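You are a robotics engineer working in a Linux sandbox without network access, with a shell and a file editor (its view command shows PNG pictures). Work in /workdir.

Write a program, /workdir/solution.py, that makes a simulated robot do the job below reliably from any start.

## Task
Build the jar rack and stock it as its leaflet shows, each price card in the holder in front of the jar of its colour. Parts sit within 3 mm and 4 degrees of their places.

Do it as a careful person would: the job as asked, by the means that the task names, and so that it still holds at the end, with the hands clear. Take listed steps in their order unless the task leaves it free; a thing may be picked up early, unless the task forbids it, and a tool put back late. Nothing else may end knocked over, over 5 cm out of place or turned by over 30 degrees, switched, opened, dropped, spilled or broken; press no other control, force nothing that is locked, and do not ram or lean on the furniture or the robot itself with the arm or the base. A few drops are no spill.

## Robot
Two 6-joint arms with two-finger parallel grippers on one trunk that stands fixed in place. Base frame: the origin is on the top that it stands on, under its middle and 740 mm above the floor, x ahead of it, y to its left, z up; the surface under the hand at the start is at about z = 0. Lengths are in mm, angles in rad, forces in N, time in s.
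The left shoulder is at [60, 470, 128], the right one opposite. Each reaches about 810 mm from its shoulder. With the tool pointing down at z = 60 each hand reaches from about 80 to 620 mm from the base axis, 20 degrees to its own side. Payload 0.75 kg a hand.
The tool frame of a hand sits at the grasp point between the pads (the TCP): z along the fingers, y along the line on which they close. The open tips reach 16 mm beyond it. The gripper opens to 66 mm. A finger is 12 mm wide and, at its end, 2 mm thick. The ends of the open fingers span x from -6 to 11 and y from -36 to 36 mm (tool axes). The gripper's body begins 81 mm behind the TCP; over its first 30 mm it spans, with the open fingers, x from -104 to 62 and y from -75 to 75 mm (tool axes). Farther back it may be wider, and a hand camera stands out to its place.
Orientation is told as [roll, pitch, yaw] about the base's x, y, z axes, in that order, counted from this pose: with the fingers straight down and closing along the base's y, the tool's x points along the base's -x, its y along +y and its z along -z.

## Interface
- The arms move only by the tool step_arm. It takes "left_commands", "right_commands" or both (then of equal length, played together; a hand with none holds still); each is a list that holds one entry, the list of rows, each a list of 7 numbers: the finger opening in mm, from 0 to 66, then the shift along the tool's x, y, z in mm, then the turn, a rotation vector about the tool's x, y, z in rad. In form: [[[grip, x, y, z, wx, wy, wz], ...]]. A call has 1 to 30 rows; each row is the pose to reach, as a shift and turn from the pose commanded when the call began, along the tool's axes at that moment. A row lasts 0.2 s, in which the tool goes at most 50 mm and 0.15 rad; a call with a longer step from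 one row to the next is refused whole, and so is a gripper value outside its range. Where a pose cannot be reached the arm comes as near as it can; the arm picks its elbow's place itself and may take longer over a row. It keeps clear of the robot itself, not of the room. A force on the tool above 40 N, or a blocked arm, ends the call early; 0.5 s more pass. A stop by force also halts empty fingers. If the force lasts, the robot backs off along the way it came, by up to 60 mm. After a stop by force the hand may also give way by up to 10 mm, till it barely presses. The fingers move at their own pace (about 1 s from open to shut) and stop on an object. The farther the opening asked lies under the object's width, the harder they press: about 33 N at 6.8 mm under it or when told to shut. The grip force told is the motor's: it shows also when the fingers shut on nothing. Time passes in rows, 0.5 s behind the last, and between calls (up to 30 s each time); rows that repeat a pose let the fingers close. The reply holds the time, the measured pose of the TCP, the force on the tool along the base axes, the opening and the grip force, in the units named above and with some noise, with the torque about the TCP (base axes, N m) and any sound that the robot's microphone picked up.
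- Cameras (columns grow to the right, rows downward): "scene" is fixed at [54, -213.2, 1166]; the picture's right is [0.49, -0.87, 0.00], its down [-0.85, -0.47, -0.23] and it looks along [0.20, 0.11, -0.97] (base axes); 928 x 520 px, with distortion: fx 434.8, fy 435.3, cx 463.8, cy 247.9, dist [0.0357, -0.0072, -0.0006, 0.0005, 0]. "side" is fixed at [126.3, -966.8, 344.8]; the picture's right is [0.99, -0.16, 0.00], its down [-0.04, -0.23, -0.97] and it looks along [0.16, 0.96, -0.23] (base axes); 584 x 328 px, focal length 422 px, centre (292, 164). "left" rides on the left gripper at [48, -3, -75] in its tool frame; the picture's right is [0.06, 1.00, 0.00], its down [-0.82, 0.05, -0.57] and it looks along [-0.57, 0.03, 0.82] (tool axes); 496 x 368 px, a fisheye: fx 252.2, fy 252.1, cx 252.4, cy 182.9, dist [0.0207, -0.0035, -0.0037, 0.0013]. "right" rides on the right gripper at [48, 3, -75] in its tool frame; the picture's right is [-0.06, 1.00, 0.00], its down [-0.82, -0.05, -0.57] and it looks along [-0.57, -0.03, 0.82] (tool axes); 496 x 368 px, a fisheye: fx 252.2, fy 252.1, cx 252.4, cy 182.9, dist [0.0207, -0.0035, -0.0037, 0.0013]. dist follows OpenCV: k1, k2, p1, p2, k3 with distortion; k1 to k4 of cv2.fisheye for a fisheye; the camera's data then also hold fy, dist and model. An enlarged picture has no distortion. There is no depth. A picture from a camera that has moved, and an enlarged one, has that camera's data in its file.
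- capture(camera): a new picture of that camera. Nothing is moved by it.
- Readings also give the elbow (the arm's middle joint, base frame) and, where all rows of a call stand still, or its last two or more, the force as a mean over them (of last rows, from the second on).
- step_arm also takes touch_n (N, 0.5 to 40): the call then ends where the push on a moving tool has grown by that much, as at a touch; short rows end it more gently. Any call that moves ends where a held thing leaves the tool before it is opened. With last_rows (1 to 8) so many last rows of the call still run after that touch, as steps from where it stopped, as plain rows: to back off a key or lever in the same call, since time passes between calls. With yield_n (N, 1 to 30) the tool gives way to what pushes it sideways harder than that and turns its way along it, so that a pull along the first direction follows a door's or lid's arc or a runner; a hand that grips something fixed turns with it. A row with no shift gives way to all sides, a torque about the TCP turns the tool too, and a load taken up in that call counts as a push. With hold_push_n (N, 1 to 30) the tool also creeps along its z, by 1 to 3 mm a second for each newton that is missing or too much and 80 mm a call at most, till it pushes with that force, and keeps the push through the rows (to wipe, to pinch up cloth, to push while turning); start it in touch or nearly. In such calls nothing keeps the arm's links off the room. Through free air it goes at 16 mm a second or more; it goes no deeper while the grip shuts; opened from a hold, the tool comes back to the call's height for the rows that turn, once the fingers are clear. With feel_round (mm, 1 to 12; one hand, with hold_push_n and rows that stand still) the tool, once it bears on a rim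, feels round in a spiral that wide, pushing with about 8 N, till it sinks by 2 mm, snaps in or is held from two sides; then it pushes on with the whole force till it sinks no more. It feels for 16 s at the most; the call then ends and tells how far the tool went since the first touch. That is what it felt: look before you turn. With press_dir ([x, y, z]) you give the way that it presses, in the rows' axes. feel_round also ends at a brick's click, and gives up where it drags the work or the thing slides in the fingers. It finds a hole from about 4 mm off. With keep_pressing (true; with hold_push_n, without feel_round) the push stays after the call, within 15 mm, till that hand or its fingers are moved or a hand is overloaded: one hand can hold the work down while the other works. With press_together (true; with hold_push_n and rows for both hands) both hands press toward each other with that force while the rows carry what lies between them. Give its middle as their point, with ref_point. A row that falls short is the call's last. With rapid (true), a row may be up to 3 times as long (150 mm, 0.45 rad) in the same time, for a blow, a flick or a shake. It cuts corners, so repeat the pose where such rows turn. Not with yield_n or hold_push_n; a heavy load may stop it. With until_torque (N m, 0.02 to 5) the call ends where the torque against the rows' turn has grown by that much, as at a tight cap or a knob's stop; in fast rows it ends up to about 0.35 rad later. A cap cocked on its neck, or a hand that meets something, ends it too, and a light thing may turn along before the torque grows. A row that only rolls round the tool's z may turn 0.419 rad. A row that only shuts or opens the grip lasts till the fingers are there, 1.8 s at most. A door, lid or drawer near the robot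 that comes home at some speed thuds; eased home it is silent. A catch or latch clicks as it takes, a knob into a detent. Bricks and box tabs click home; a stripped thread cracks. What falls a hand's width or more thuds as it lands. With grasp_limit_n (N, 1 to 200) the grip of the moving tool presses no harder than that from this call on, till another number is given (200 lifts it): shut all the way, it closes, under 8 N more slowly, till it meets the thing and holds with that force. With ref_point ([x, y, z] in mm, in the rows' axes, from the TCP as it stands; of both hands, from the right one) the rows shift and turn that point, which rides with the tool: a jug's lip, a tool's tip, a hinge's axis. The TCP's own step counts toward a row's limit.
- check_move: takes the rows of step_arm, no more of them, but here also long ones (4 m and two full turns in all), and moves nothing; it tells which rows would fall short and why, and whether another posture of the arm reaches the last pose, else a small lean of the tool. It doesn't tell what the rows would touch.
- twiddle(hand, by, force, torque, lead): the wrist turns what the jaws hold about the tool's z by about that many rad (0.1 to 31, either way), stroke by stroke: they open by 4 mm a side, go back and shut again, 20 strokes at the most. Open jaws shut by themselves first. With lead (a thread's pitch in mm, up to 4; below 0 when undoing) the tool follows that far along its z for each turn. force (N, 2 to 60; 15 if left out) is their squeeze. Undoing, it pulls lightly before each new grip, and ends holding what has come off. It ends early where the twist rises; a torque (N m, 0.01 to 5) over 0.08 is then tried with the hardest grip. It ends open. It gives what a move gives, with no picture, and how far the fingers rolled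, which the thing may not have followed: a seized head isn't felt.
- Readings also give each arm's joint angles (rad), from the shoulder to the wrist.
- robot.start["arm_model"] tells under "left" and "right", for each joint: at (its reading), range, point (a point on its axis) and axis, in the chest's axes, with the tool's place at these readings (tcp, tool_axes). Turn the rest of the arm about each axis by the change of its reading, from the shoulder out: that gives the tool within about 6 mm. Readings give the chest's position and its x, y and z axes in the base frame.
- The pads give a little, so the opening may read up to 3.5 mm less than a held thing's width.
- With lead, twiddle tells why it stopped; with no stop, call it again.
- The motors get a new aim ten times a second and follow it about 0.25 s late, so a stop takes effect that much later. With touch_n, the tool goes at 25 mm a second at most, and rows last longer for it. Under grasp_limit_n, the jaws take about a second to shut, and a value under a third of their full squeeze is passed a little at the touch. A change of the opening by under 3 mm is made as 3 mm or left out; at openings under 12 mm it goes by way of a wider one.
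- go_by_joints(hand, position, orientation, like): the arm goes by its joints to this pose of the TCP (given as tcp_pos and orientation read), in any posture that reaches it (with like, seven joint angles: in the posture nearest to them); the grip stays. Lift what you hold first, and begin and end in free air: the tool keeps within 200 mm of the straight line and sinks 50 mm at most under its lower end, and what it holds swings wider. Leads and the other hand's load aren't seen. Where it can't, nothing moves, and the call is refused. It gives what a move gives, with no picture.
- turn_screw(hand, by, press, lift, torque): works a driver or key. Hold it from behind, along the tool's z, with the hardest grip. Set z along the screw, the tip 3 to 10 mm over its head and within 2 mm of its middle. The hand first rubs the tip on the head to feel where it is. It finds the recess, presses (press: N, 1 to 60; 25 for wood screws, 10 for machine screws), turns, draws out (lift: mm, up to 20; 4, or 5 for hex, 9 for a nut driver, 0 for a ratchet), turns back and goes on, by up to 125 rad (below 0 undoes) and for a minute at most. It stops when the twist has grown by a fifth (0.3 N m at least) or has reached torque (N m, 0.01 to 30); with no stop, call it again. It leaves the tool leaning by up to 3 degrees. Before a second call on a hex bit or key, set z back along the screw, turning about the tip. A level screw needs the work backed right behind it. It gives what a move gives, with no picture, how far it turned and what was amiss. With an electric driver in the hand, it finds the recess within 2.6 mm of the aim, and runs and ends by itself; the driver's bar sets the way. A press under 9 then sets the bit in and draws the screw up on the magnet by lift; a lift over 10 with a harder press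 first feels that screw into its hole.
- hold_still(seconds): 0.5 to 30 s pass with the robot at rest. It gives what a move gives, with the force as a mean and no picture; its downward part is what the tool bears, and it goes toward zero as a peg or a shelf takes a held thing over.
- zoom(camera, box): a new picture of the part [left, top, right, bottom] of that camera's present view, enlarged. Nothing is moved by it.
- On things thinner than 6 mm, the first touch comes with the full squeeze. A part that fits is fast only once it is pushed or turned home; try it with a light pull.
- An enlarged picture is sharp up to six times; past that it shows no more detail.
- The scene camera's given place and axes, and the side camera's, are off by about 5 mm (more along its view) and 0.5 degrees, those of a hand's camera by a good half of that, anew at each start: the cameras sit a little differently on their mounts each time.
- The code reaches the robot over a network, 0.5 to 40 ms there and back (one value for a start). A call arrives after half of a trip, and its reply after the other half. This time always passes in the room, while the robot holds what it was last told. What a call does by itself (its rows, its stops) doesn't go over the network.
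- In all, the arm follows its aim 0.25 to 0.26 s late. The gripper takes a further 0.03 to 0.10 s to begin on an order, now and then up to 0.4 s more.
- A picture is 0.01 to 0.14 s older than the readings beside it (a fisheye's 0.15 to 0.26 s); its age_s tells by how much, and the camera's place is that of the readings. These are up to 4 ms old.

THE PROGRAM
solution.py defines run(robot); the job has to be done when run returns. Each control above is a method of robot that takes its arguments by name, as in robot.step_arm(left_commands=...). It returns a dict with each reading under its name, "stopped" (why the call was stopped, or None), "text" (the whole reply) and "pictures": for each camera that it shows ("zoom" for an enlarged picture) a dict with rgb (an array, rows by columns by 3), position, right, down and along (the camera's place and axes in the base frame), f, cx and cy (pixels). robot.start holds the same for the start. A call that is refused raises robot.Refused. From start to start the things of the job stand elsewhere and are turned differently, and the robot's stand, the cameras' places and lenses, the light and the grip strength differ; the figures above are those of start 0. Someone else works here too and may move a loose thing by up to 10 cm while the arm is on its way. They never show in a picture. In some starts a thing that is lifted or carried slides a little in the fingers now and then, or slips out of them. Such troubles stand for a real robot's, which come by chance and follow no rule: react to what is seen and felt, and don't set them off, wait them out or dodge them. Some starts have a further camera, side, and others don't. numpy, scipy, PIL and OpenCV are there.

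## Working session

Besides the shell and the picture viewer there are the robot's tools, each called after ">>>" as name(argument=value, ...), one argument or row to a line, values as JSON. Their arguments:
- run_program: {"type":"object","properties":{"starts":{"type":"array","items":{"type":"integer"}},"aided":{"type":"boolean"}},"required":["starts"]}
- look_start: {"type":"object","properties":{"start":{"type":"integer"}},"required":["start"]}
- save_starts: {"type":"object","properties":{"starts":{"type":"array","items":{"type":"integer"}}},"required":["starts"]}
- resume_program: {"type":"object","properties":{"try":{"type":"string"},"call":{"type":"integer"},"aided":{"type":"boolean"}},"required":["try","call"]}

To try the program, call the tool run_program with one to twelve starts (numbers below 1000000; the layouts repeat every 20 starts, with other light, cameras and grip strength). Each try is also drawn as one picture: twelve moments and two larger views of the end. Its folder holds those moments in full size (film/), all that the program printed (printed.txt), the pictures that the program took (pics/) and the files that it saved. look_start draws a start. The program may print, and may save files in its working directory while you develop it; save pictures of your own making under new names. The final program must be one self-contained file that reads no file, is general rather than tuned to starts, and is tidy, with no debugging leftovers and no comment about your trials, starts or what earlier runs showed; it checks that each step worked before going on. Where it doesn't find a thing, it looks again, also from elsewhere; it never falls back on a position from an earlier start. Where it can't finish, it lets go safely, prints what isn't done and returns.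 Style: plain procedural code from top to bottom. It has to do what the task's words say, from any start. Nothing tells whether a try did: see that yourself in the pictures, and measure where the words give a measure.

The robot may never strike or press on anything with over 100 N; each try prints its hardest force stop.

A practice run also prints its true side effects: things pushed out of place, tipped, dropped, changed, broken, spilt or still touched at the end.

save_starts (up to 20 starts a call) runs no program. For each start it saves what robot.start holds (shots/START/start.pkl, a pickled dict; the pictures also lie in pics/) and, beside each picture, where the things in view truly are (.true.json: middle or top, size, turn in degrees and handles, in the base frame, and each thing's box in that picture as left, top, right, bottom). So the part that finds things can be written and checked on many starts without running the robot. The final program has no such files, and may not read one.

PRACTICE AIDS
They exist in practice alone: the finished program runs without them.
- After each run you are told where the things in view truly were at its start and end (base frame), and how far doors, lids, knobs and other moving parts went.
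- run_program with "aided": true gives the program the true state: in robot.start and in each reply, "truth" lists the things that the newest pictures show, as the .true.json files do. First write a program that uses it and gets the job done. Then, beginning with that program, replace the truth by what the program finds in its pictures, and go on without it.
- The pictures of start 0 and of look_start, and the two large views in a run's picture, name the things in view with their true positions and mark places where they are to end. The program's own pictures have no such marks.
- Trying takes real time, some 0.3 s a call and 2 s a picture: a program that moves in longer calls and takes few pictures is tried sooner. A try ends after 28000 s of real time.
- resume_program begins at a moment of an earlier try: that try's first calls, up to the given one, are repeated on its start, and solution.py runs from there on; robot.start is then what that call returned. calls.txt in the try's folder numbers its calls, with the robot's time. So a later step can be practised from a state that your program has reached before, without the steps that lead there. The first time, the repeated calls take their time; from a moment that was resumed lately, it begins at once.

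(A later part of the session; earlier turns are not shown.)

```bash
cd /workdir; cat src/b_see.py
```

```text
# ---------------------------------------------------------------- cameras

CAMERAS = {}  # camera -> its lens, its given pose (on the hand, or in the room) and its white balance


def given_pose(picture):
    U, _, Vt = np.linalg.svd(np.c_[picture['right'], picture['down'], picture['along']])
    return pose(picture['position'], U @ Vt)


def lens(picture):
    size = np.array(np.shape(picture['rgb'])[1::-1])
    return dict({key: picture.get(key) for key in ('f', 'cx', 'cy', 'dist', 'model')},
                fy=picture.get('fy', picture['f']), size=size)


def locate_camera(camera):
    mount = CAMERAS[camera]['mount']
    T, J = locate(camera if camera in SIDE else None)
    block = camera + ' camera' if camera in SIDE else camera
    J[:, AT[block]] = twist(T[:3, :3], (T @ mount)[:3, 3])
    return T @ nudge(STATE[AT[block]], mount[:3, 3]) @ mount, J


def project(view, points):
    p = (points - view['T'][:3, 3]) @ view['T'][:3, :3]
    uv, k = p[..., :2] / np.maximum(p[..., 2:], 1e-3), view['dist']
    if view['model'] == 'fisheye':
        r = norm(p[..., :2], axis=-1, keepdims=True) + 1e-9
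        t = np.minimum(np.arctan2(r, p[..., 2:]), 1.5)
        uv = p[..., :2] / r * t * np.polyval([*k[::-1], 1], t * t)
    elif k is not None:
        r2, mixed = np.minimum((uv * uv).sum(-1, keepdims=True), 3), np.array([k[3], k[2]])
        uv = uv * (np.polyval([k[4], k[1], k[0], 1], r2) + 2 * (uv @ mixed)[..., None]) + r2 * mixed
    return uv * [view['f'], view['fy']] + [view['cx'] - 0.5, view['cy'] - 0.5]


def balance(camera, rgb):
    """Sets a camera's white balance so that the bulk of the picture comes out grey."""
    pixels = np.reshape(rgb, (-1, 3))[::7].astype(float)
    pixels = pixels[(pixels.mean(1) > np.median(pixels)) & (pixels.max(1) < 250)]
    tint = np.median(pixels / pixels.mean(1, keepdims=True), axis=0)
    CAMERAS[camera]['gain'] = np.float32([0.97, 1, 1.03] / tint)


def make_view(camera, picture):
    given = (ARMS[camera]['read'] if camera in SIDE else np.eye(4)) @ CAMERAS[camera]['mount']
    image = cv2.GaussianBlur(np.float32(picture['rgb']), (0, 0), 0.7) * CAMERAS[camera]['gain']
    view = dict(lens(picture), camera=camera, image=image, swing=inv(given) @ given_pose(picture))
    view['T'] = locate_camera(camera)[0] @ view['swing']
    return view


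def snap(robot, camera, points=None, border=12):
    """A new picture: the whole view, or an enlargement round the points."""
    if points is not None:
        view = dict(CAMERAS[camera], T=locate_camera(camera)[0])
        uv, size = project(view, points), view['size']
        low, high = (uv.min(0) - border).clip(0, size), (uv.max(0) + border).clip(0, size)
        aspect = size / size[0] if camera == 'scene' else np.ones(2)
        half = aspect * max(((high - low) / aspect).max(), size[0] / 6) / 2
        if (half < size / 2).all():
            middle = ((low + high) / 2).clip(half, size - half)
            reply = robot.zoom(camera=camera, box=np.r_[middle - half, middle + half].tolist())
            return make_view(camera, reply['pictures']['zoom'])
    return make_view(camera, robot.capture(camera=camera)['pictures'][camera])


# ---------------------------------------------------------------- edges

def chroma(rgb):
    r, g, b = rgb[..., 0], rgb[..., 1], rgb[..., 2]
    return (r - (g + b) / 2 + 0.866j * (g - b)) / (r + g + b + 15)


HUES = chroma(np.array(list(COLOURS.values()), float))
BRIGHTNESS = np.array([2] * len(COLOURS) + list(GREYS.values()))


def likeness(chromas, material):
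    """How well colours match a coloured material, from 0 to 1."""
    ratio = chromas / HUES[material]
    strength = np.abs(ratio)
    match = np.clip((strength - 0.4) / 0.3, 0, 1) * np.clip((0.5 - np.abs(np.angle(ratio))) / 0.25, 0, 1)
    return match * np.where(material == MATERIALS.index('wood'), np.clip((2.2 - strength) / 0.4, 0, 1), 1)


def cast(S, T, eye, rays):
    """Where rays first meet a shape (in lengths of the ray), and on which plane."""
    eye, rays = (eye - T[:3, 3]) @ T[:3, :3], rays @ T[:3, :3] + 1e-12
    depth, plane = np.full(len(rays), np.inf), np.zeros(len(rays), int)
    crossings = (S['bounds'][:, None] - eye) / rays
    k = np.flatnonzero(crossings.min(0).max(1).clip(0) <= crossings.max(0).min(1))
    if len(k):
        slope = np.float32(rays[k] @ S['normal'].T) + np.float32(1e-12)
        t = np.float32(S['offset'] - S['normal'] @ eye) / slope
        inward = np.where(slope < 0, t, -np.inf)
        enter = np.maximum.reduceat(inward, S['first'], 1)
        enter[(enter > np.minimum.reduceat(np.where(slope > 0, t, np.inf), S['first'], 1)) | (enter < 0)] = np.inf
        depth[k] = enter.min(1)
        plane[k] = np.where(S['piece'] == enter.argmin(1)[:, None], inward, -np.inf).argmax(1)
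    return depth, plane


def hidden(eye, points, middles, radii):
    """Which of the points lie behind one of the balls."""
    clear = norm(middles - eye, axis=1) > radii + 10
    middles, radii, reach = middles[clear] - eye, radii[clear], norm(points - eye, axis=1)[:, None]
    along = (points - eye) @ middles.T / reach
    return (((middles ** 2).sum(1) - along ** 2 < (radii + 2) ** 2) & (along > 0) & (along < reach + radii)).any(1)


def outline(view, names, spacing=6, arms=None):
    """Points on the edges of the named things that the view should show, with what lies on each side."""
    eye, poses, found = view['T'][:3, 3], {name: where(name) for name in THINGS}, []
    for body, name in enumerate(names):
        S, T = SHAPES[name], poses[name]
        sight = S['point'] - (eye - T[:3, 3]) @ T[:3, :3]
        front1, front2 = (sight * S['face1']).sum(1) < 0, (sight * S['face2']).sum(1) < 0
        crease = front1 & front2 & (np.abs((S['face1'] - S['face2']) @ T[2, :3]) > 0.5)
        k = np.flatnonzero(((front1 != front2) | crease) & (S['paint'] != MATERIALS.index('glass')))
        scale = view['f'] * norm(np.cross(sight[k], S['tangent'][k]), axis=1) / (sight[k] ** 2).sum(1)
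        k = k[(S['rank'][k] < 1.5 * scale / spacing) & (S['inset'][k] * scale > 1.5)]
        found.append((np.full(len(k), body), apply(T, S['point'][k]), S['tangent'][k] @ T[:3, :3].T,
                      S['paint'][k], S['edge'][k] + 1000 * body))
    body, X, tangent, paint, edge = map(np.concatenate, zip(*found))
    uv = project(view, X)
    k = (uv > 4).all(1) & (uv < view['size'] - 5).all(1) & ((X - eye) @ view['T'][:3, 2] > 15)
    for middles, radii in arms or map(present_balls, SIDE):
        k[k] = ~hidden(eye, X[k], middles, radii)
    body, X, tangent, paint, edge, uv = (a[k] for a in (body, X, tangent, paint, edge, uv))
    n, reach = len(X), norm(X - eye, axis=1)
    across = np.cross(X - eye, tangent)
    across *= (1.3 * reach / view['f'] / norm(across, axis=1))[:, None]
    rays = np.vstack([X - across, X + across]) - eye
    depth, facing, hit = np.full(2 * n, np.inf), np.ones(2 * n), np.full(2 * n, -1)
    sides = np.full(2 * n, MATERIALS.index('table'))
    for name, T in poses.items():
        S = SHAPES[name]
        t, plane = cast(S, T, eye, rays)
        k = t < depth
        depth[k], facing[k] = t[k], S['normal'][plane[k]] @ T[2, :3]
        sides[k], hit[k] = S['material'][S['piece'][plane[k]]], names.index(name) if name in names else -1
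    beyond, slack = (depth.reshape(2, n) - 1) * reach, np.maximum(2, 5 * reach / view['f'])
    sides, hit, facing = sides.reshape(2, n), hit.reshape(2, n), facing.reshape(2, n) - 0.6 * (beyond > slack + 1)
    k = ((hit == body) & (np.abs(beyond) < 3 * slack) & (sides == paint)).any(0) & (beyond.min(0) > -slack)
    k &= ((sides[0] != sides[1]) | (np.abs(facing[0] - facing[1]) > 0.5)) & (sides != MATERIALS.index('glass')).all(0)
    A = np.stack([project(view, X[k] + 0.05 * axis) - uv[k] for axis in np.eye(3)], -1) / 0.05
    normal = np.einsum('nij,nj->ni', A, tangent[k])[:, ::-1] * [1, -1]
    normal *= (np.sign(np.einsum('ni,nij,nj->n', normal, A, across[k])) / norm(normal, axis=1))[:, None]
    _, same, count = np.unique(edge[k], return_inverse=True, return_counts=True)
    return dict(body=body[k], point=X[k], uv=uv[k], normal=normal, slope=np.einsum('ni,nij->nj', normal, A),
                sides=sides[:, k], facing=facing[:, k], scale=view['f'] / reach[k], mates=count[same])


def edge_peaks(view, edges, reach):
    """The places and qualities of fitting edges in the picture, along each point's normal."""
    line = edges['uv'][:, None] + np.arange(-reach - 3, reach + 4)[:, None] * edges['normal'][:, None]
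    along = edges['normal'][:, None, ::-1] * [1, -1]
    rgb = sum(cv2.remap(view['image'], np.float32(line + s * along), None, cv2.INTER_LINEAR,
                        borderMode=cv2.BORDER_REPLICATE) for s in (-1.2, 0, 1.2)) / 3
    sides, chromas, step = edges['sides'][..., None], chroma(rgb), rgb[:, 4:-2] - rgb[:, 2:-4]
    first, second = (likeness(chromas, m % len(HUES)) * (m < len(HUES)) for m in sides)
    same, plain = sides[0] == sides[1], (sides >= len(HUES)).all(0)
    rise = np.where(same, np.diff(edges['facing'], axis=0).T, BRIGHTNESS[sides[1]] - BRIGHTNESS[sides[0]])
    size = np.where(same | plain, (step.mean(2) * np.sign(rise)).clip(0), norm(step, axis=2) / 1.73)
    before, after = np.s_[:, :-6], np.s_[:, 6:]
    uniform = np.where(plain, np.clip((0.2 - np.abs(chromas)) / 0.06, 0, 1), first)
    change = np.maximum(first[before] - first[after], second[after] - second[before])
    trust = np.where(same | plain, np.minimum(uniform[before], uniform[after]), np.clip(1.5 * change, 0, 1))
    strength = (size * trust / (rgb.mean((1, 2))[:, None] + 25))[:, 1:-1]
    left, centre, right = size[:, :-2], size[:, 1:-1], size[:, 2:]
    peak = (centre >= left) & (centre > right) & (strength > 0.025)
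    place = np.arange(1 - reach, reach) + 0.5 * (left - right) / np.minimum(left - 2 * centre + right, -1e-6)
    return place * peak, strength / (strength + 0.08) * peak


def edge_rows(edges, names, camera_J):
    """How far each edge point moves along its normal, in pixels, with the filter's state."""
    rows, J = np.c_[np.cross(edges['point'], edges['slope']), edges['slope']], np.zeros((len(edges['body']), len(STATE)))
    for body in np.unique(edges['body']):
        J[edges['body'] == body] = rows[edges['body'] == body] @ (locate(names[body])[1] - camera_J)
    return J


def edge_weights(edges):
    return 1 / (0.6 + (0.12 + (0.22 * edges['scale']) ** 2) * edges['mates'] / 2)


def root(covariance):
    values, vectors = np.linalg.eigh(covariance)
    return vectors * np.sqrt(values.clip(1e-14))


def fit(view, names):
    """Moves the state so that the things' edges meet the picture. Gives the new covariance and,
    for each thing, the share of its edge points that were met and their number."""
    start, L, white = STATE.copy(), root(COVARIANCE), np.zeros(len(STATE))
    for narrowing in 0.35 ** np.arange(5):
        T, camera_J = locate_camera(view['camera'])
        view['T'] = T @ view['swing']
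        edges = outline(view, names)
        n = len(edges['body'])
        if n < 6:
            STATE[:] = start
            return COVARIANCE.copy(), {name: (0, 0) for name in names}
        G = edge_rows(edges, names, camera_J) @ L
        sizes, V = np.linalg.eigh(G.T @ G / n)
        V = V[:, sizes > min(1e-4, sizes[-3])]
        G, here = G @ V, V.T @ white
        reach = int(np.clip(3 + 2.5 * narrowing * np.percentile(norm(G, axis=1), 85), 5, 80))
        place, quality = edge_peaks(view, edges, reach)
        z = here
        if reach > 8:
            blur = max(1.5, reach / 14)
            smooth = np.minimum(0.8, 2.5 * blur * cv2.GaussianBlur(np.float32(quality), (int(3 * blur) * 2 + 1, 1), blur))
            k = RANDOM.permutation(n)[:400]
            spread, wide = np.eye(len(z)) * narrowing ** 2, norm(G, axis=0) * narrowing > 0.7 * np.sqrt(n)
            for _ in range(4):
                tries = z + wide * RANDOM.multivariate_normal(0 * z, spread, 1200)
                at = np.clip(np.rint((tries - here) @ G[k].T).astype(int) + reach - 1, 0, 2 * reach - 2)
                best = tries[np.argsort(0.002 * (tries ** 2).sum(1) - smooth[k, at].mean(1))[:25]]
                z, spread = best[:5].mean(0), 1.2 * np.cov(best.T) + 1e-12 * np.eye(len(z))
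        for sigma in np.geomspace(max(2, reach / 8), 1, 8):
            odds = quality * np.exp(-0.5 * ((place - (G @ (z - here))[:, None]) / sigma) ** 2)
            total = odds.sum(1) + 1e-9
            offset = (odds * place).sum(1) / total
            scatter = (odds * (place - offset[:, None]) ** 2).sum(1) / total
            met = total / (total + 0.05) / (1 + scatter / (0.25 * sigma ** 2 + 0.2))
            weighted = G.T * met * edge_weights(edges)
            information = weighted @ G + np.eye(len(z))
            z = np.linalg.solve(information, weighted @ (offset + G @ here))
        white = V @ z
        STATE[:] = start + L @ white
        if reach <= 8 and np.abs(G @ (z - here)).max() < 2.5:
            break
    view.update(edges=edges, met=met)  # dev
    telling = np.where(edges['sides'][0] == edges['sides'][1], 0.2, 1) * (edges['body'] == np.arange(len(names))[:, None])
    shares = dict(zip(names, zip(telling @ met / (telling.sum(1) + 1e-9), telling.sum(1))))
    return COVARIANCE - L @ V @ (np.eye(len(z)) - inv(information)) @ V.T @ L.T, shares


def absorb(view, names=None, least=0.4):
    """Feeds a picture to the filter, leaving out things that are not where they should be."""
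    names, start, shares = list(names or THINGS), STATE.copy(), {}
    dump(names)  # dev
    while names:
        covariance, latest = fit(view, names)
        shares.update(latest)
        amiss = [name for name in names if latest[name][1] > 0 and latest[name][0] < least]
        if sum(latest[name][1] * latest[name][0] for name in amiss) < 3:
            COVARIANCE[:] = covariance
            break
        STATE[:] = start
        names = [name for name in names if name not in amiss]
    trace(view, shares)  # dev
    return shares


# ---------------------------------------------------------------- finding things on the table

GRID = np.stack(np.meshgrid(np.arange(-40, 760, 3.), np.arange(-720, 680, 3.), [0.], indexing='ij'), -1)[:, :, 0]


def patches(view, without, materials, length, width, height, count=3):
    """The best places and turns (up to a half turn) of a rectangle of these materials at this height."""
    points = GRID + UP * height
    uv = project(view, points)
    rgb = cv2.remap(view['image'], np.float32(uv), None, cv2.INTER_LINEAR)
    known = (uv > 0).all(2) & (uv < view['size'] - 1).all(2) & ((GRID[..., 0] < 575) | (GRID[..., 1] > -70))
    known &= GRID[..., 1] < (410 if materials[0] in COLOURS else 680)
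    blocked = np.zeros(view['size'][::-1], np.uint8)
    feet = (np.array([shoulder(hand) * [1, 1, 0] for hand in SIDE]), np.full(2, 85.))
    for middle, radius in zip(*map(np.concatenate, zip(feet, *map(present_balls, SIDE)))):
        if (middle - view['T'][:3, 3]) @ view['T'][:3, 2] > radius + 10:
            size = (radius + 4) * view['f'] / norm(middle - view['T'][:3, 3])
            cv2.circle(blocked, project(view, middle).clip(-1e4, 1e4).astype(int).tolist(), int(size), 1, -1)
    for name in THINGS:
        if name not in without and (materials[0] in GREYS or kind(name) not in ('base', 'shelf')):
            corners = project(view, apply(where(name), SHAPES[name]['hull'])).clip(-1e4, 1e4)
            cv2.fillConvexPoly(blocked, cv2.convexHull(np.int32(corners + 0.5)), 1)
    known &= cv2.remap(blocked, np.float32(uv), None, cv2.INTER_NEAREST) == 0
    if materials[0] in GREYS:
        light = np.log(rgb.mean(2) + 5)
        light = (light - np.median(light[known])) / (0.3 if materials[0] == 'white' else -0.45)
        match = light.clip(-0.5, 1) * (np.abs(chroma(rgb)) < 0.12)
    else:
        match = np.max([likeness(chroma(rgb), MATERIALS.index(m)) * (1 if m == materials[0] else 0.6) for m in materials], 0)
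    match, found = np.float32(match * known), []
    inner, outer = (np.rint(np.array([width, length]) / 3).astype(int) + rim for rim in (0, 8))
    for yaw in np.arange(0, np.pi, 8 / max(length, width)) if length != width else [0]:
        c, s, middle = np.cos(yaw), np.sin(yaw), np.array(match.shape[::-1]) / 2
        M = np.array([[c, s], [-s, c]])
        M = np.c_[M, middle - M @ [270, 270]]
        turned = cv2.warpAffine(match, M, (540, 540), flags=cv2.INTER_LINEAR | cv2.WARP_INVERSE_MAP)
        inside, whole = (cv2.boxFilter(turned, -1, size.tolist(), normalize=False) for size in (inner, outer))
        score = inside / inner.prod() - 0.8 * (whole - inside) / (outer.prod() - inner.prod())
        for _ in range(count):
            _, best, _, at = cv2.minMaxLoc(score)
            cv2.circle(score, at, int(max(length, width) / 8) + 4, -1, -1)
            found.append((best, *(GRID[0, 0, :2] + 3 * (M @ [*at, 1])[::-1]), yaw))
    kept = []
    for best, x, y, yaw in sorted(found, reverse=True):
        if best > 0.15 and all(np.hypot(x - k[1], y - k[2]) > 0.5 * max(width, 50) + 0.1 * length for k in kept):
            kept.append((best, x, y, yaw))
    return kept[:count]
```

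```bash
cd /workdir; cat src/c_plan.py src/d_move.py
```

```text
# ---------------------------------------------------------------- keeping clear

def fixture(low, high, T=np.eye(4)):
    return dict(low=np.array([low]), high=np.array([high]), bounds=np.array([low, high])), T


# The camera's pole, the arms' feet, the wall, the leaflet, and the things of the next workplace.
ROOM = [fixture((-60, -35, 0), (35, 35, 1200)), fixture((-60, -45, 0), (48, 45, 60)),
        fixture((750, -1500, 0), (900, 1500, 1200)), fixture((530, 600, 0), (750, 1500, 340)),
        fixture((0, -800, 0), (300, -60, 340), pose((545, 0, 0), turn((0, 0.25, 0)))),
        fixture((200, 585, 0), (750, 1500, 130))]
ROOM += [fixture((-200, y - half, 0), (60 + half, y + half, top)) for y in (-470, 470) for half, top in ((85, 22), (48, 165))]


def scenery(without=()):
    return ROOM + [(SHAPES[name], where(name)) for name in THINGS if name not in without]


def distance(middles, radii, bodies):
    """The least distance of each set of balls from the bodies, up to 40 mm."""
    least = np.full(len(middles), 40.)
    for S, T in bodies:
        local = (middles - T[:3, 3]) @ T[:3, :3]
        row, ball = np.nonzero(np.maximum(S['bounds'][0] - local, local - S['bounds'][1]).max(2) < radii + 40)
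        if len(row):
            out = np.maximum(S['low'] - local[row, ball, None], local[row, ball, None] - S['high'])
            gaps = norm(out.clip(0), axis=2) + out.max(2).clip(None, 0)
            np.minimum.at(least, row, gaps.min(1) - radii[ball])
    return least


def apart(middles, radii, others, other_radii):
    gaps = cdist(middles.reshape(-1, 3), others) - other_radii
    return (gaps.min(1).reshape(len(middles), -1) - radii).min(1)


def clearance(hand, Q, gap, bodies, load=np.zeros((0, 3)), other=None, floor=0):
    """How far the arm and its load keep from the bodies, the table, itself and the other arm."""
    middles, radii = arm_balls(links(hand, Q), gap, load)
    upper, arm = len(UPPER_BALLS), len(UPPER_BALLS) + len(FOREARM_BALLS)
    least = np.minimum(distance(middles[:, upper:], radii[upper:], bodies), (middles[..., 2] - radii).min(1) - floor)
    outer = np.r_[arm:len(radii)][radii[arm:] < 30]
    own = norm(middles[:, outer, None] - middles[:, None, :arm - 2], axis=3) - radii[outer, None] - radii[:arm - 2]
    least = np.minimum(least, own.min((1, 2)) + 5)
    if other is not None:
        near = other[1] > 6
        least = np.minimum(least, apart(middles, radii, other[0][near], other[1][near]) - 5)
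    return least


def load_of(hand):
    name = held_by(hand)
    return apply(inv(where(hand)) @ where(name), SHAPES[name]['hull']) if name else np.zeros((0, 3))


def between(q0, q1, step):
    count = int(np.ceil(np.abs((q1 - q0) * [600, 550, 450, 260, 260, 150]).sum() / step)) + 1
    return np.linspace(q0, q1, count + 1)


def find_path(hand, goal):
    """Joint angles from here to the goal, well clear of everything (two growing trees)."""
    start, gap, load = ARMS[hand]['q'], ARMS[hand]['gap'], load_of(hand)
    bodies, other = scenery([held_by(hand)]), present_balls(OTHER[hand])
    ends = np.array([start, goal])
    end_room = clearance(hand, ends, gap, bodies, load, other, 45) - 1.5
    end_points = apply(links(hand, ends)[:, 5], np.vstack([np.eye(3) * 100, -UP * 200]))

    def free(q0, q1):
        Q = between(q0, q1, 22)
        points = apply(links(hand, Q)[:, 5], np.vstack([np.eye(3) * 100, -UP * 200]))
        away = norm(points[:, None] - end_points, axis=3).max(2)
        need = np.minimum(26, (end_room + 0.2 * away).min(1))
        return all((clearance(hand, Q[k], gap, bodies, load, other, 45) > need[k]).all()
                   for k in (np.s_[2::5], np.arange(len(Q)) % 5 != 2) if len(Q[k]))

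    trees = [[(start, [start])], [(goal, [goal])]]
    path = [start, goal] if free(start, goal) else None
    for attempt in range(500):
        if path:
            break
        tree, far = trees[attempt % 2], trees[1 - attempt % 2]
        if attempt < 8:
            raised, ok = solve(hand, shifted(links(hand, tree[0][0])[0, 5], UP * 45 * (1 + attempt // 2)))
            aim = raised[0].clip(LOW, HIGH)
        else:
            aim = (start + (goal - start) * RANDOM.random() + RANDOM.normal([0, -0.3, -0.1, 0, 0, 0], 0.45)).clip(LOW, HIGH)
        q, way = min(tree, key=lambda node: norm(node[0] - aim))
        aim = q + (aim - q) * min(1, RANDOM.uniform(0.25, 1) / (norm(aim - q) + 1e-9))
        if free(q, aim):
            tree.append((aim, way + [aim]))
            for q, rest in sorted(far, key=lambda node: norm(node[0] - aim))[:2]:
                if not path and free(aim, q):
                    path = (way + [aim] + rest[::-1])[::1 - 2 * (attempt % 2)]
    if not path:
        return None
    short = [0]
    while short[-1] < len(path) - 1:
        short.append(next(j for j in range(len(path) - 1, short[-1], -1)
                          if j == short[-1] + 1 or free(path[short[-1]], path[j])))
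    return [path[i] for i in short]


# ---------------------------------------------------------------- choosing grips

def make_grips(name):
    """Poses of the hand on a part, with a cost for each that grows with its lean and its offset."""
    x, y = np.eye(3)[:2]
    spots = {'panel': [((0, 20, 70), x, 0), ((0, 5, 66), x, 0.2), ((0, 38, 72), x, 0.3), ((0, 62, 72), x, 0.8),
                       ((0, 64, 110), x, 1.2), ((0, 64, 150), x, 1.6)],
             'shelf': [((0, 0, 10), y, 0), ((-PITCH, 0, 10), y, 3), ((PITCH, 0, 10), y, 3)],
             'sign': [((s, 0, 38), y, abs(s) / 40) for s in (0, -25, 25, -50, 50)],
             'card': [((s, 0, z), y, abs(s) / 20 + (z - 24) / 8) for s in (0, -13, 13) for z in (24, 29)],
             'jar': [((0, 0, 49), turn(UP * a) @ x, 0) for a in np.arange(12) * 15 * DEG]}[kind(name)]
    leans = {'panel': 75, 'shelf': 45, 'sign': 60, 'card': 53, 'jar': 53}[kind(name)]
    grips, costs = [], []
    for (spot, closing, cost), lean, flip in itertools.product(spots, np.arange(-10, 11) * 7.5, (1, -1)):
        along = turn(closing * lean * DEG) @ -UP
        grip = pose(spot - 7 * along, np.c_[np.cross(closing * flip, along), closing * flip, along])
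        if abs(lean) <= leans and distance(apply(grip, PALM[:, :3])[None], PALM[:, 3], [(SHAPES[name], np.eye(4))])[0] > 7:
            grips.append(grip)
            costs.append(cost + (lean / 35) ** 2)
    return np.array(grips), np.array(costs)


GRIPS = {kind(name): make_grips(name) for name in ('panel 1', 'shelf 1', 'sign', 'red card', 'red jar')}
BACK_OFF = pose((0, 0, -45))
RELAY_COST = 5
STANDS_ALONE = ('shelf', 'jar')


def way_cost(hand, name, ways, bodies, other=None):
    """The cost of ways (candidates by steps by hand poses): infinite where blocked or out of reach."""
    Q, ok = solve(hand, ways)
    Q, ok = Q.reshape(*ways.shape[:2], 6), ok.reshape(ways.shape[:2]).all(1)
    cost = np.full(len(ways), np.inf)
    if ok.any():
        room = clearance(hand, Q[ok].reshape(-1, 6), OPENING[kind(name)], bodies, other=other, floor=-6)
        room = room.reshape(ok.sum(), -1).min(1)
        limit = np.minimum(Q[ok] - LOW, HIGH - Q[ok]).min((1, 2))
        cost[ok] = 4 * np.exp(-room / 4) + 3 * np.exp(-limit / 0.07)
        cost[ok] += np.where((room > 0.5) & (np.ptp(Q[ok], axis=1).max(1) < 1), 0, np.inf)
    return cost


def take_cost(hand, name, T, grips):
    """The cost of taking a part that stands at T with each of the grips."""
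    at, lift = T @ grips, UP * LIFT[kind(name)]
    ways = np.stack([at @ BACK_OFF, at @ pose((0, 0, -20)), at, shifted(at, lift / 2), shifted(at, lift)], 1)
    return way_cost(hand, name, ways, scenery([name]))


def stations(name, seat):
    """A part's poses on its way into a seat: brought there, hovering, and home."""
    k = kind(name)
    lean = nudge(np.array([3 * DEG if k == 'card' else 0, 0, 0, 0, 0, 0]))
    return np.array([seat @ pose(shift) @ lean for shift in (ENTRY[k], UP * (DEPTH[k] + 5), 0)])


def turned_seats(name, seat):
    return [seat @ flat(0, 0, 0, a) for a in (np.arange(24) * 15 * DEG if kind(name) == 'jar' else [0])]


def seat_cost(hand, name, seat, grips):
    """The cost of seating a part with each of the grips, and the best turn of the seat for each."""
    seats = np.array(turned_seats(name, seat))
    at = seats[None, :, None] @ stations(name, np.eye(4)) @ grips[:, None, None]
    ways = np.concatenate([at, at[:, :, 2:] @ BACK_OFF], 2).reshape(-1, 4, 4, 4)
    _, first, same = np.unique(ways[:, 2].round(1).reshape(-1, 16) + 0., axis=0, return_index=True, return_inverse=True)
    cost = way_cost(hand, name, ways[first], scenery([name]))[same].reshape(len(grips), -1)
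    return cost.min(1), seats[cost.argmin(1)]


def grips_fit(name, first, second):
    """Whether two hands can hold a part at once, and each back off from it."""
    b = hand_balls(OPENING[kind(name)])
    return min(apart(apply(np.array([one, one @ pose((0, 0, -20)), one @ BACK_OFF]), b[:, :3]), b[:, 3],
                     apply(two, b[:, :3]), b[:, 3]).min() for one, two in ((first, second), (second, first))) > 6


def random_poses(count, low, high, tilt):
    T = spin(2, RANDOM.uniform(0, 2 * np.pi, count))
    return shifted(T @ spin(0, RANDOM.normal(0, tilt, count)) @ spin(1, RANDOM.normal(0, tilt, count)),
                   RANDOM.uniform(low, high, (count, 3)))


def meeting(name, giver, given, taken):
    """A pose in the air where one hand can pass a part to the other, or None."""
    taker, gap, bodies = OTHER[giver], OPENING[kind(name)], scenery([name])
    T = random_poses(1500, (170, -130, 170), (460, 130, 340), 0.3) @ pose(-(given + taken)[:3, 3] / 2)
    angles, cost = {}, 3 * (1 - T[:, 2, 2])
    for hand, grip in ((giver, given), (taker, taken)):
        Q, ok = solve(hand, np.stack([T @ grip, T @ grip @ BACK_OFF], 1))
        angles[hand] = Q = Q.reshape(-1, 2, 6)
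        cost += np.where(ok.reshape(-1, 2).all(1), np.exp(-np.minimum(Q - LOW, HIGH - Q) / 0.2).sum((1, 2)), np.inf)
    for i in np.argsort(cost)[:min(40, np.isfinite(cost).sum())]:
        load = apply(inv(given), SHAPES[name]['hull'])
        middles, radii = arm_balls(links(giver, angles[giver][i, 0]), gap)
        if (clearance(giver, angles[giver][i], gap, bodies, load, floor=45).min() > 25
                and clearance(taker, angles[taker][i], gap, bodies, floor=45).min() > 25
                and apart(*arm_balls(links(taker, angles[taker][i]), gap), middles[0], radii).min() > 5):
            return T[i]
    return None


def plan_pass(name, giver, givens, give_cost, seat):
    """The cheapest pair of grips, and a meeting pose, for passing a part on to its seat."""
    grips, cost = GRIPS[kind(name)]
    total = give_cost[:, None] + cost + seat_cost(OTHER[giver], name, seat, grips)[0]
    tried = 0
    for flat_index in np.argsort(total, axis=None)[:min(2500, np.isfinite(total).sum())]:
        i, j = np.unravel_index(flat_index, total.shape)
        if tried < 12 and grips_fit(name, givens[i], grips[j]):
            tried += 1
            T = meeting(name, giver, givens[i], grips[j])
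            if T is not None:
                return total[i, j], givens[i], grips[j], T
    return np.inf, None, None, None


def plan_rest(name, hand, grip, seat=None):
    """A free place on the table for a held part; with a seat, one that the other hand can serve it from."""
    grips, cost = GRIPS[kind(name)]
    bodies, hull = scenery([name]), SHAPES[name]['hull']
    spots = random_poses(1500, (110, -380, 0), (540, 380, 0), 0)
    spots = spots[solve(hand, spots @ pose(ENTRY[kind(name)]) @ grip)[1]]
    spots = spots[distance(apply(spots, hull), np.zeros(len(hull)), bodies) > 28][:150]
    at = spots[:, None] @ stations(name, np.eye(4)) @ grip
    total = way_cost(hand, name, np.concatenate([at, at[:, 2:] @ BACK_OFF], 1), bodies)
    if seat is not None:
        cost = cost + seat_cost(OTHER[hand], name, seat, grips)[0]
        best = np.argsort(cost)[:40]
        order = np.argsort(total + norm(spots[:, :3, 3] - shoulder(OTHER[hand]), axis=1) / 100)
        total[order[25:]] = np.inf
        for i in order[:25]:
            total[i] += (cost[best] + take_cost(OTHER[hand], name, spots[i], grips[best])).min()
    return spots[total.argmin()] if np.isfinite(total).any() else None


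def plan_take(name, seat):
    """The hand and grip to take a part with: straight to its seat if that is easy, else by a relay."""
    grips, cost = GRIPS[kind(name)]
    taking = {hand: cost + take_cost(hand, name, where(name), grips) for hand in SIDE}
    options = []
    for hand in SIDE:
        if np.isfinite(taking[hand]).any():
            total = taking[hand] + seat_cost(hand, name, seat, grips)[0]
            options.append((total.min(), hand, grips[total.argmin()]))
    if options and min(option[0] for option in options) > RELAY_COST:
        for _, hand, _ in list(options):
            if kind(name) in STANDS_ALONE:
                options.append((taking[hand].min() + RELAY_COST + 2, hand, grips[taking[hand].argmin()]))
            else:
                total, grip, _, _ = plan_pass(name, hand, grips, taking[hand], seat)
                options.append((total + RELAY_COST, hand, grip))
    return min(options, key=lambda option: option[0], default=(np.inf, None, None))


# ---------------------------------------------------------------- moving

def note(reply):
    """Takes the readings from a reply. An arm that has moved has new play in its joints."""
    for hand in SIDE:
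        arm = ARMS.setdefault(hand, {})
        q = np.delete(reply[hand + '_joint angles'], 2)
        kept, play = np.exp(-np.abs(q - arm.get('q', q)).sum() / 1.0), AT[hand + ' play']
        STATE[play] *= kept
        COVARIANCE[play] *= kept
        COVARIANCE[:, play] *= kept
        loosen(hand + ' play', np.array(ARM_ERRORS['play']) * np.sqrt(1 - kept ** 2))
        R = Rotation.from_euler('xyz', reply[hand + '_orientation']).as_matrix() @ HAND_DOWN
        arm.update(q=q, read=pose(reply[hand + '_tcp_pos'], R), gap=reply[hand + '_finger_gap'])
    return reply


def begin(start):
    THINGS.clear()
    reset('scene', [0.01] * 3 + [5, 5, 8])
    for hand, error in itertools.product(SIDE, ARM_ERRORS):
        reset(hand + ' ' + error, ARM_ERRORS[error])
    note(start)
    for camera in ('scene', *SIDE):
        picture = start['pictures'][camera]
        carrier = ARMS[camera]['read'] if camera in SIDE else np.eye(4)
        CAMERAS[camera] = dict(lens(picture), mount=inv(carrier) @ given_pose(picture))
        balance(camera, picture['rgb'])
    for arm in ARMS.values():
        arm.update(command=arm['read'], opening=arm['gap'], anchored=False)


def send(robot, hand, poses, **options):
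    """Plays poses of the hand, as the motors tell them. Returns False if the call was cut short."""
    arm = ARMS[hand]
    while len(poses):
        steps = inv(arm['command']) @ poses[:29]
        turns = turn_of(steps)
        count = np.argmax(np.r_[norm(turns, axis=1) > 2.6, True])
        rows = np.c_[np.full(len(steps), arm['opening']), steps[:, :3, 3], turns][:count].tolist()
        reply = note(robot.step_arm(**{hand + '_commands': [rows + rows[-1:]]}, **options))
        arm['command'], poses = poses[count - 1], poses[count:]
        trace_move(hand, reply, count)  # dev
        if reply['stopped'] or norm((arm['read'] - arm['command'])[:3, 3]) > 40:
            arm.update(command=arm['read'], anchored=False)
            return False
    return True


def push(robot, hand, shift, turned=(0, 0, 0), step=8, **options):
    """Shifts and turns the hand's command along the base's axes."""
    C = ARMS[hand]['command']
    count = int(max(norm(shift) / step, norm(turned) / 0.05)) + 1
    return send(robot, hand, np.array([pose(C[:3, 3] + t * np.array(shift), turn(t * np.array(turned)) @ C[:3, :3])
                                       for t in np.arange(1, count + 1) / count]), **options)


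def grip(robot, hand, opening, **options):
    ARMS[hand]['opening'] = opening
    push(robot, hand, (0, 0, 0), **options)


def miss(hand, target):
    """The shift and turn of the readings that would bring the hand truly to the target."""
    want, read = chain(hand, solve(hand, target)[0])[0, 5], ARMS[hand]['read']
    return (want - read)[:3, 3], turn_of(want @ inv(read))


def glide(robot, hand, target, within=1.0, tries=4, step=8):
    """Goes straight to the target, and corrects what the soft joints leave over."""
    for attempt in range(tries):
        shift, turned = miss(hand, target)
        if norm(shift * [1, 1, 0.6]) < within and norm(turned) < 0.008 * within:
            break
        gain = 1 if attempt == 0 else 0.8
        if not push(robot, hand, gain * shift, gain * turned, step):
            raise Setback('the %s hand was stopped on its way' % hand)


def go_by_joints(robot, hand, q):
    T = chain(hand, q)[0, 5]
    note(robot.go_by_joints(hand=hand, position=T[:3, 3].tolist(), like=np.insert(q, 2, 0).tolist(),
                            orientation=Rotation.from_matrix(T[:3, :3] @ HAND_DOWN).as_euler('xyz').tolist()))
    ARMS[hand].update(command=T, anchored=True)


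def travel(robot, hand, target):
    """Takes the hand through free air to the target."""
    arm, (Q, ok) = ARMS[hand], solve(hand, target)
    path = find_path(hand, Q[0]) if ok[0] else None
    if path is None:
        raise Setback('no free way for the %s hand' % hand)
    poses = []
    for q0, q1 in zip(path, path[1:]):
        Q = between(q0, q1, 3)
        T = chain(hand, Q)[:, 5]
        rows = np.r_[0, np.cumsum(np.maximum(norm(np.diff(T[:, :3, 3], axis=0), axis=1) / 30,
                                             norm(turn_of(inv(T[:-1]) @ T[1:]), axis=1) / 0.11))]
        ease = np.linspace(0, 1, int(1.2 * rows[-1]) + 3)[1:]
        ease -= 0.2 * np.sin(2 * np.pi * ease) / (2 * np.pi)
        poses += list(chain(hand, q0 + (q1 - q0) * np.interp(ease * rows[-1], rows, np.linspace(0, 1, len(Q)))[:, None])[:, 5])
    poses = np.array(poses)
    sag = UP * 10 * (norm(poses[:, :2, 3] - shoulder(hand)[:2], axis=1, keepdims=True) / 500) ** 2
    fading = 0.7 ** np.arange(1, len(poses) + 1)[:, None]
    if not send(robot, hand, shifted(poses, sag + fading * ((arm['command'] - arm['read'])[:3, 3] - sag))):
        raise Setback('the %s hand was stopped on its way' % hand)


def parking(hand, heading=1.1):
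    angle = -SIDE[hand] * heading
    return flat(*shoulder(hand)[:2], 0, angle) @ pose((270, 0, 290), HAND_DOWN)


def park(robot, hand, heading=1.1):
    if norm((where(hand) - parking(hand, heading))[:3, 3]) > 40:
        travel(robot, hand, parking(hand, heading))


def rise(robot):
    """Lifts both hands from where they start and swings them out of the scene camera's way."""
    for hand in SIDE:
        T = ARMS[hand]['read']
        inward = (shoulder(hand) - T[:3, 3]) * [1, 1, 0]
        push(robot, hand, UP * max(0, 340 - T[2, 3]) + inward * max(0, 1 - 430 / norm(inward)), step=25)
    for hand in SIDE:
        q = solve(hand, shifted(parking(hand), UP * 30))[0][0]
        go_by_joints(robot, hand, q)
```

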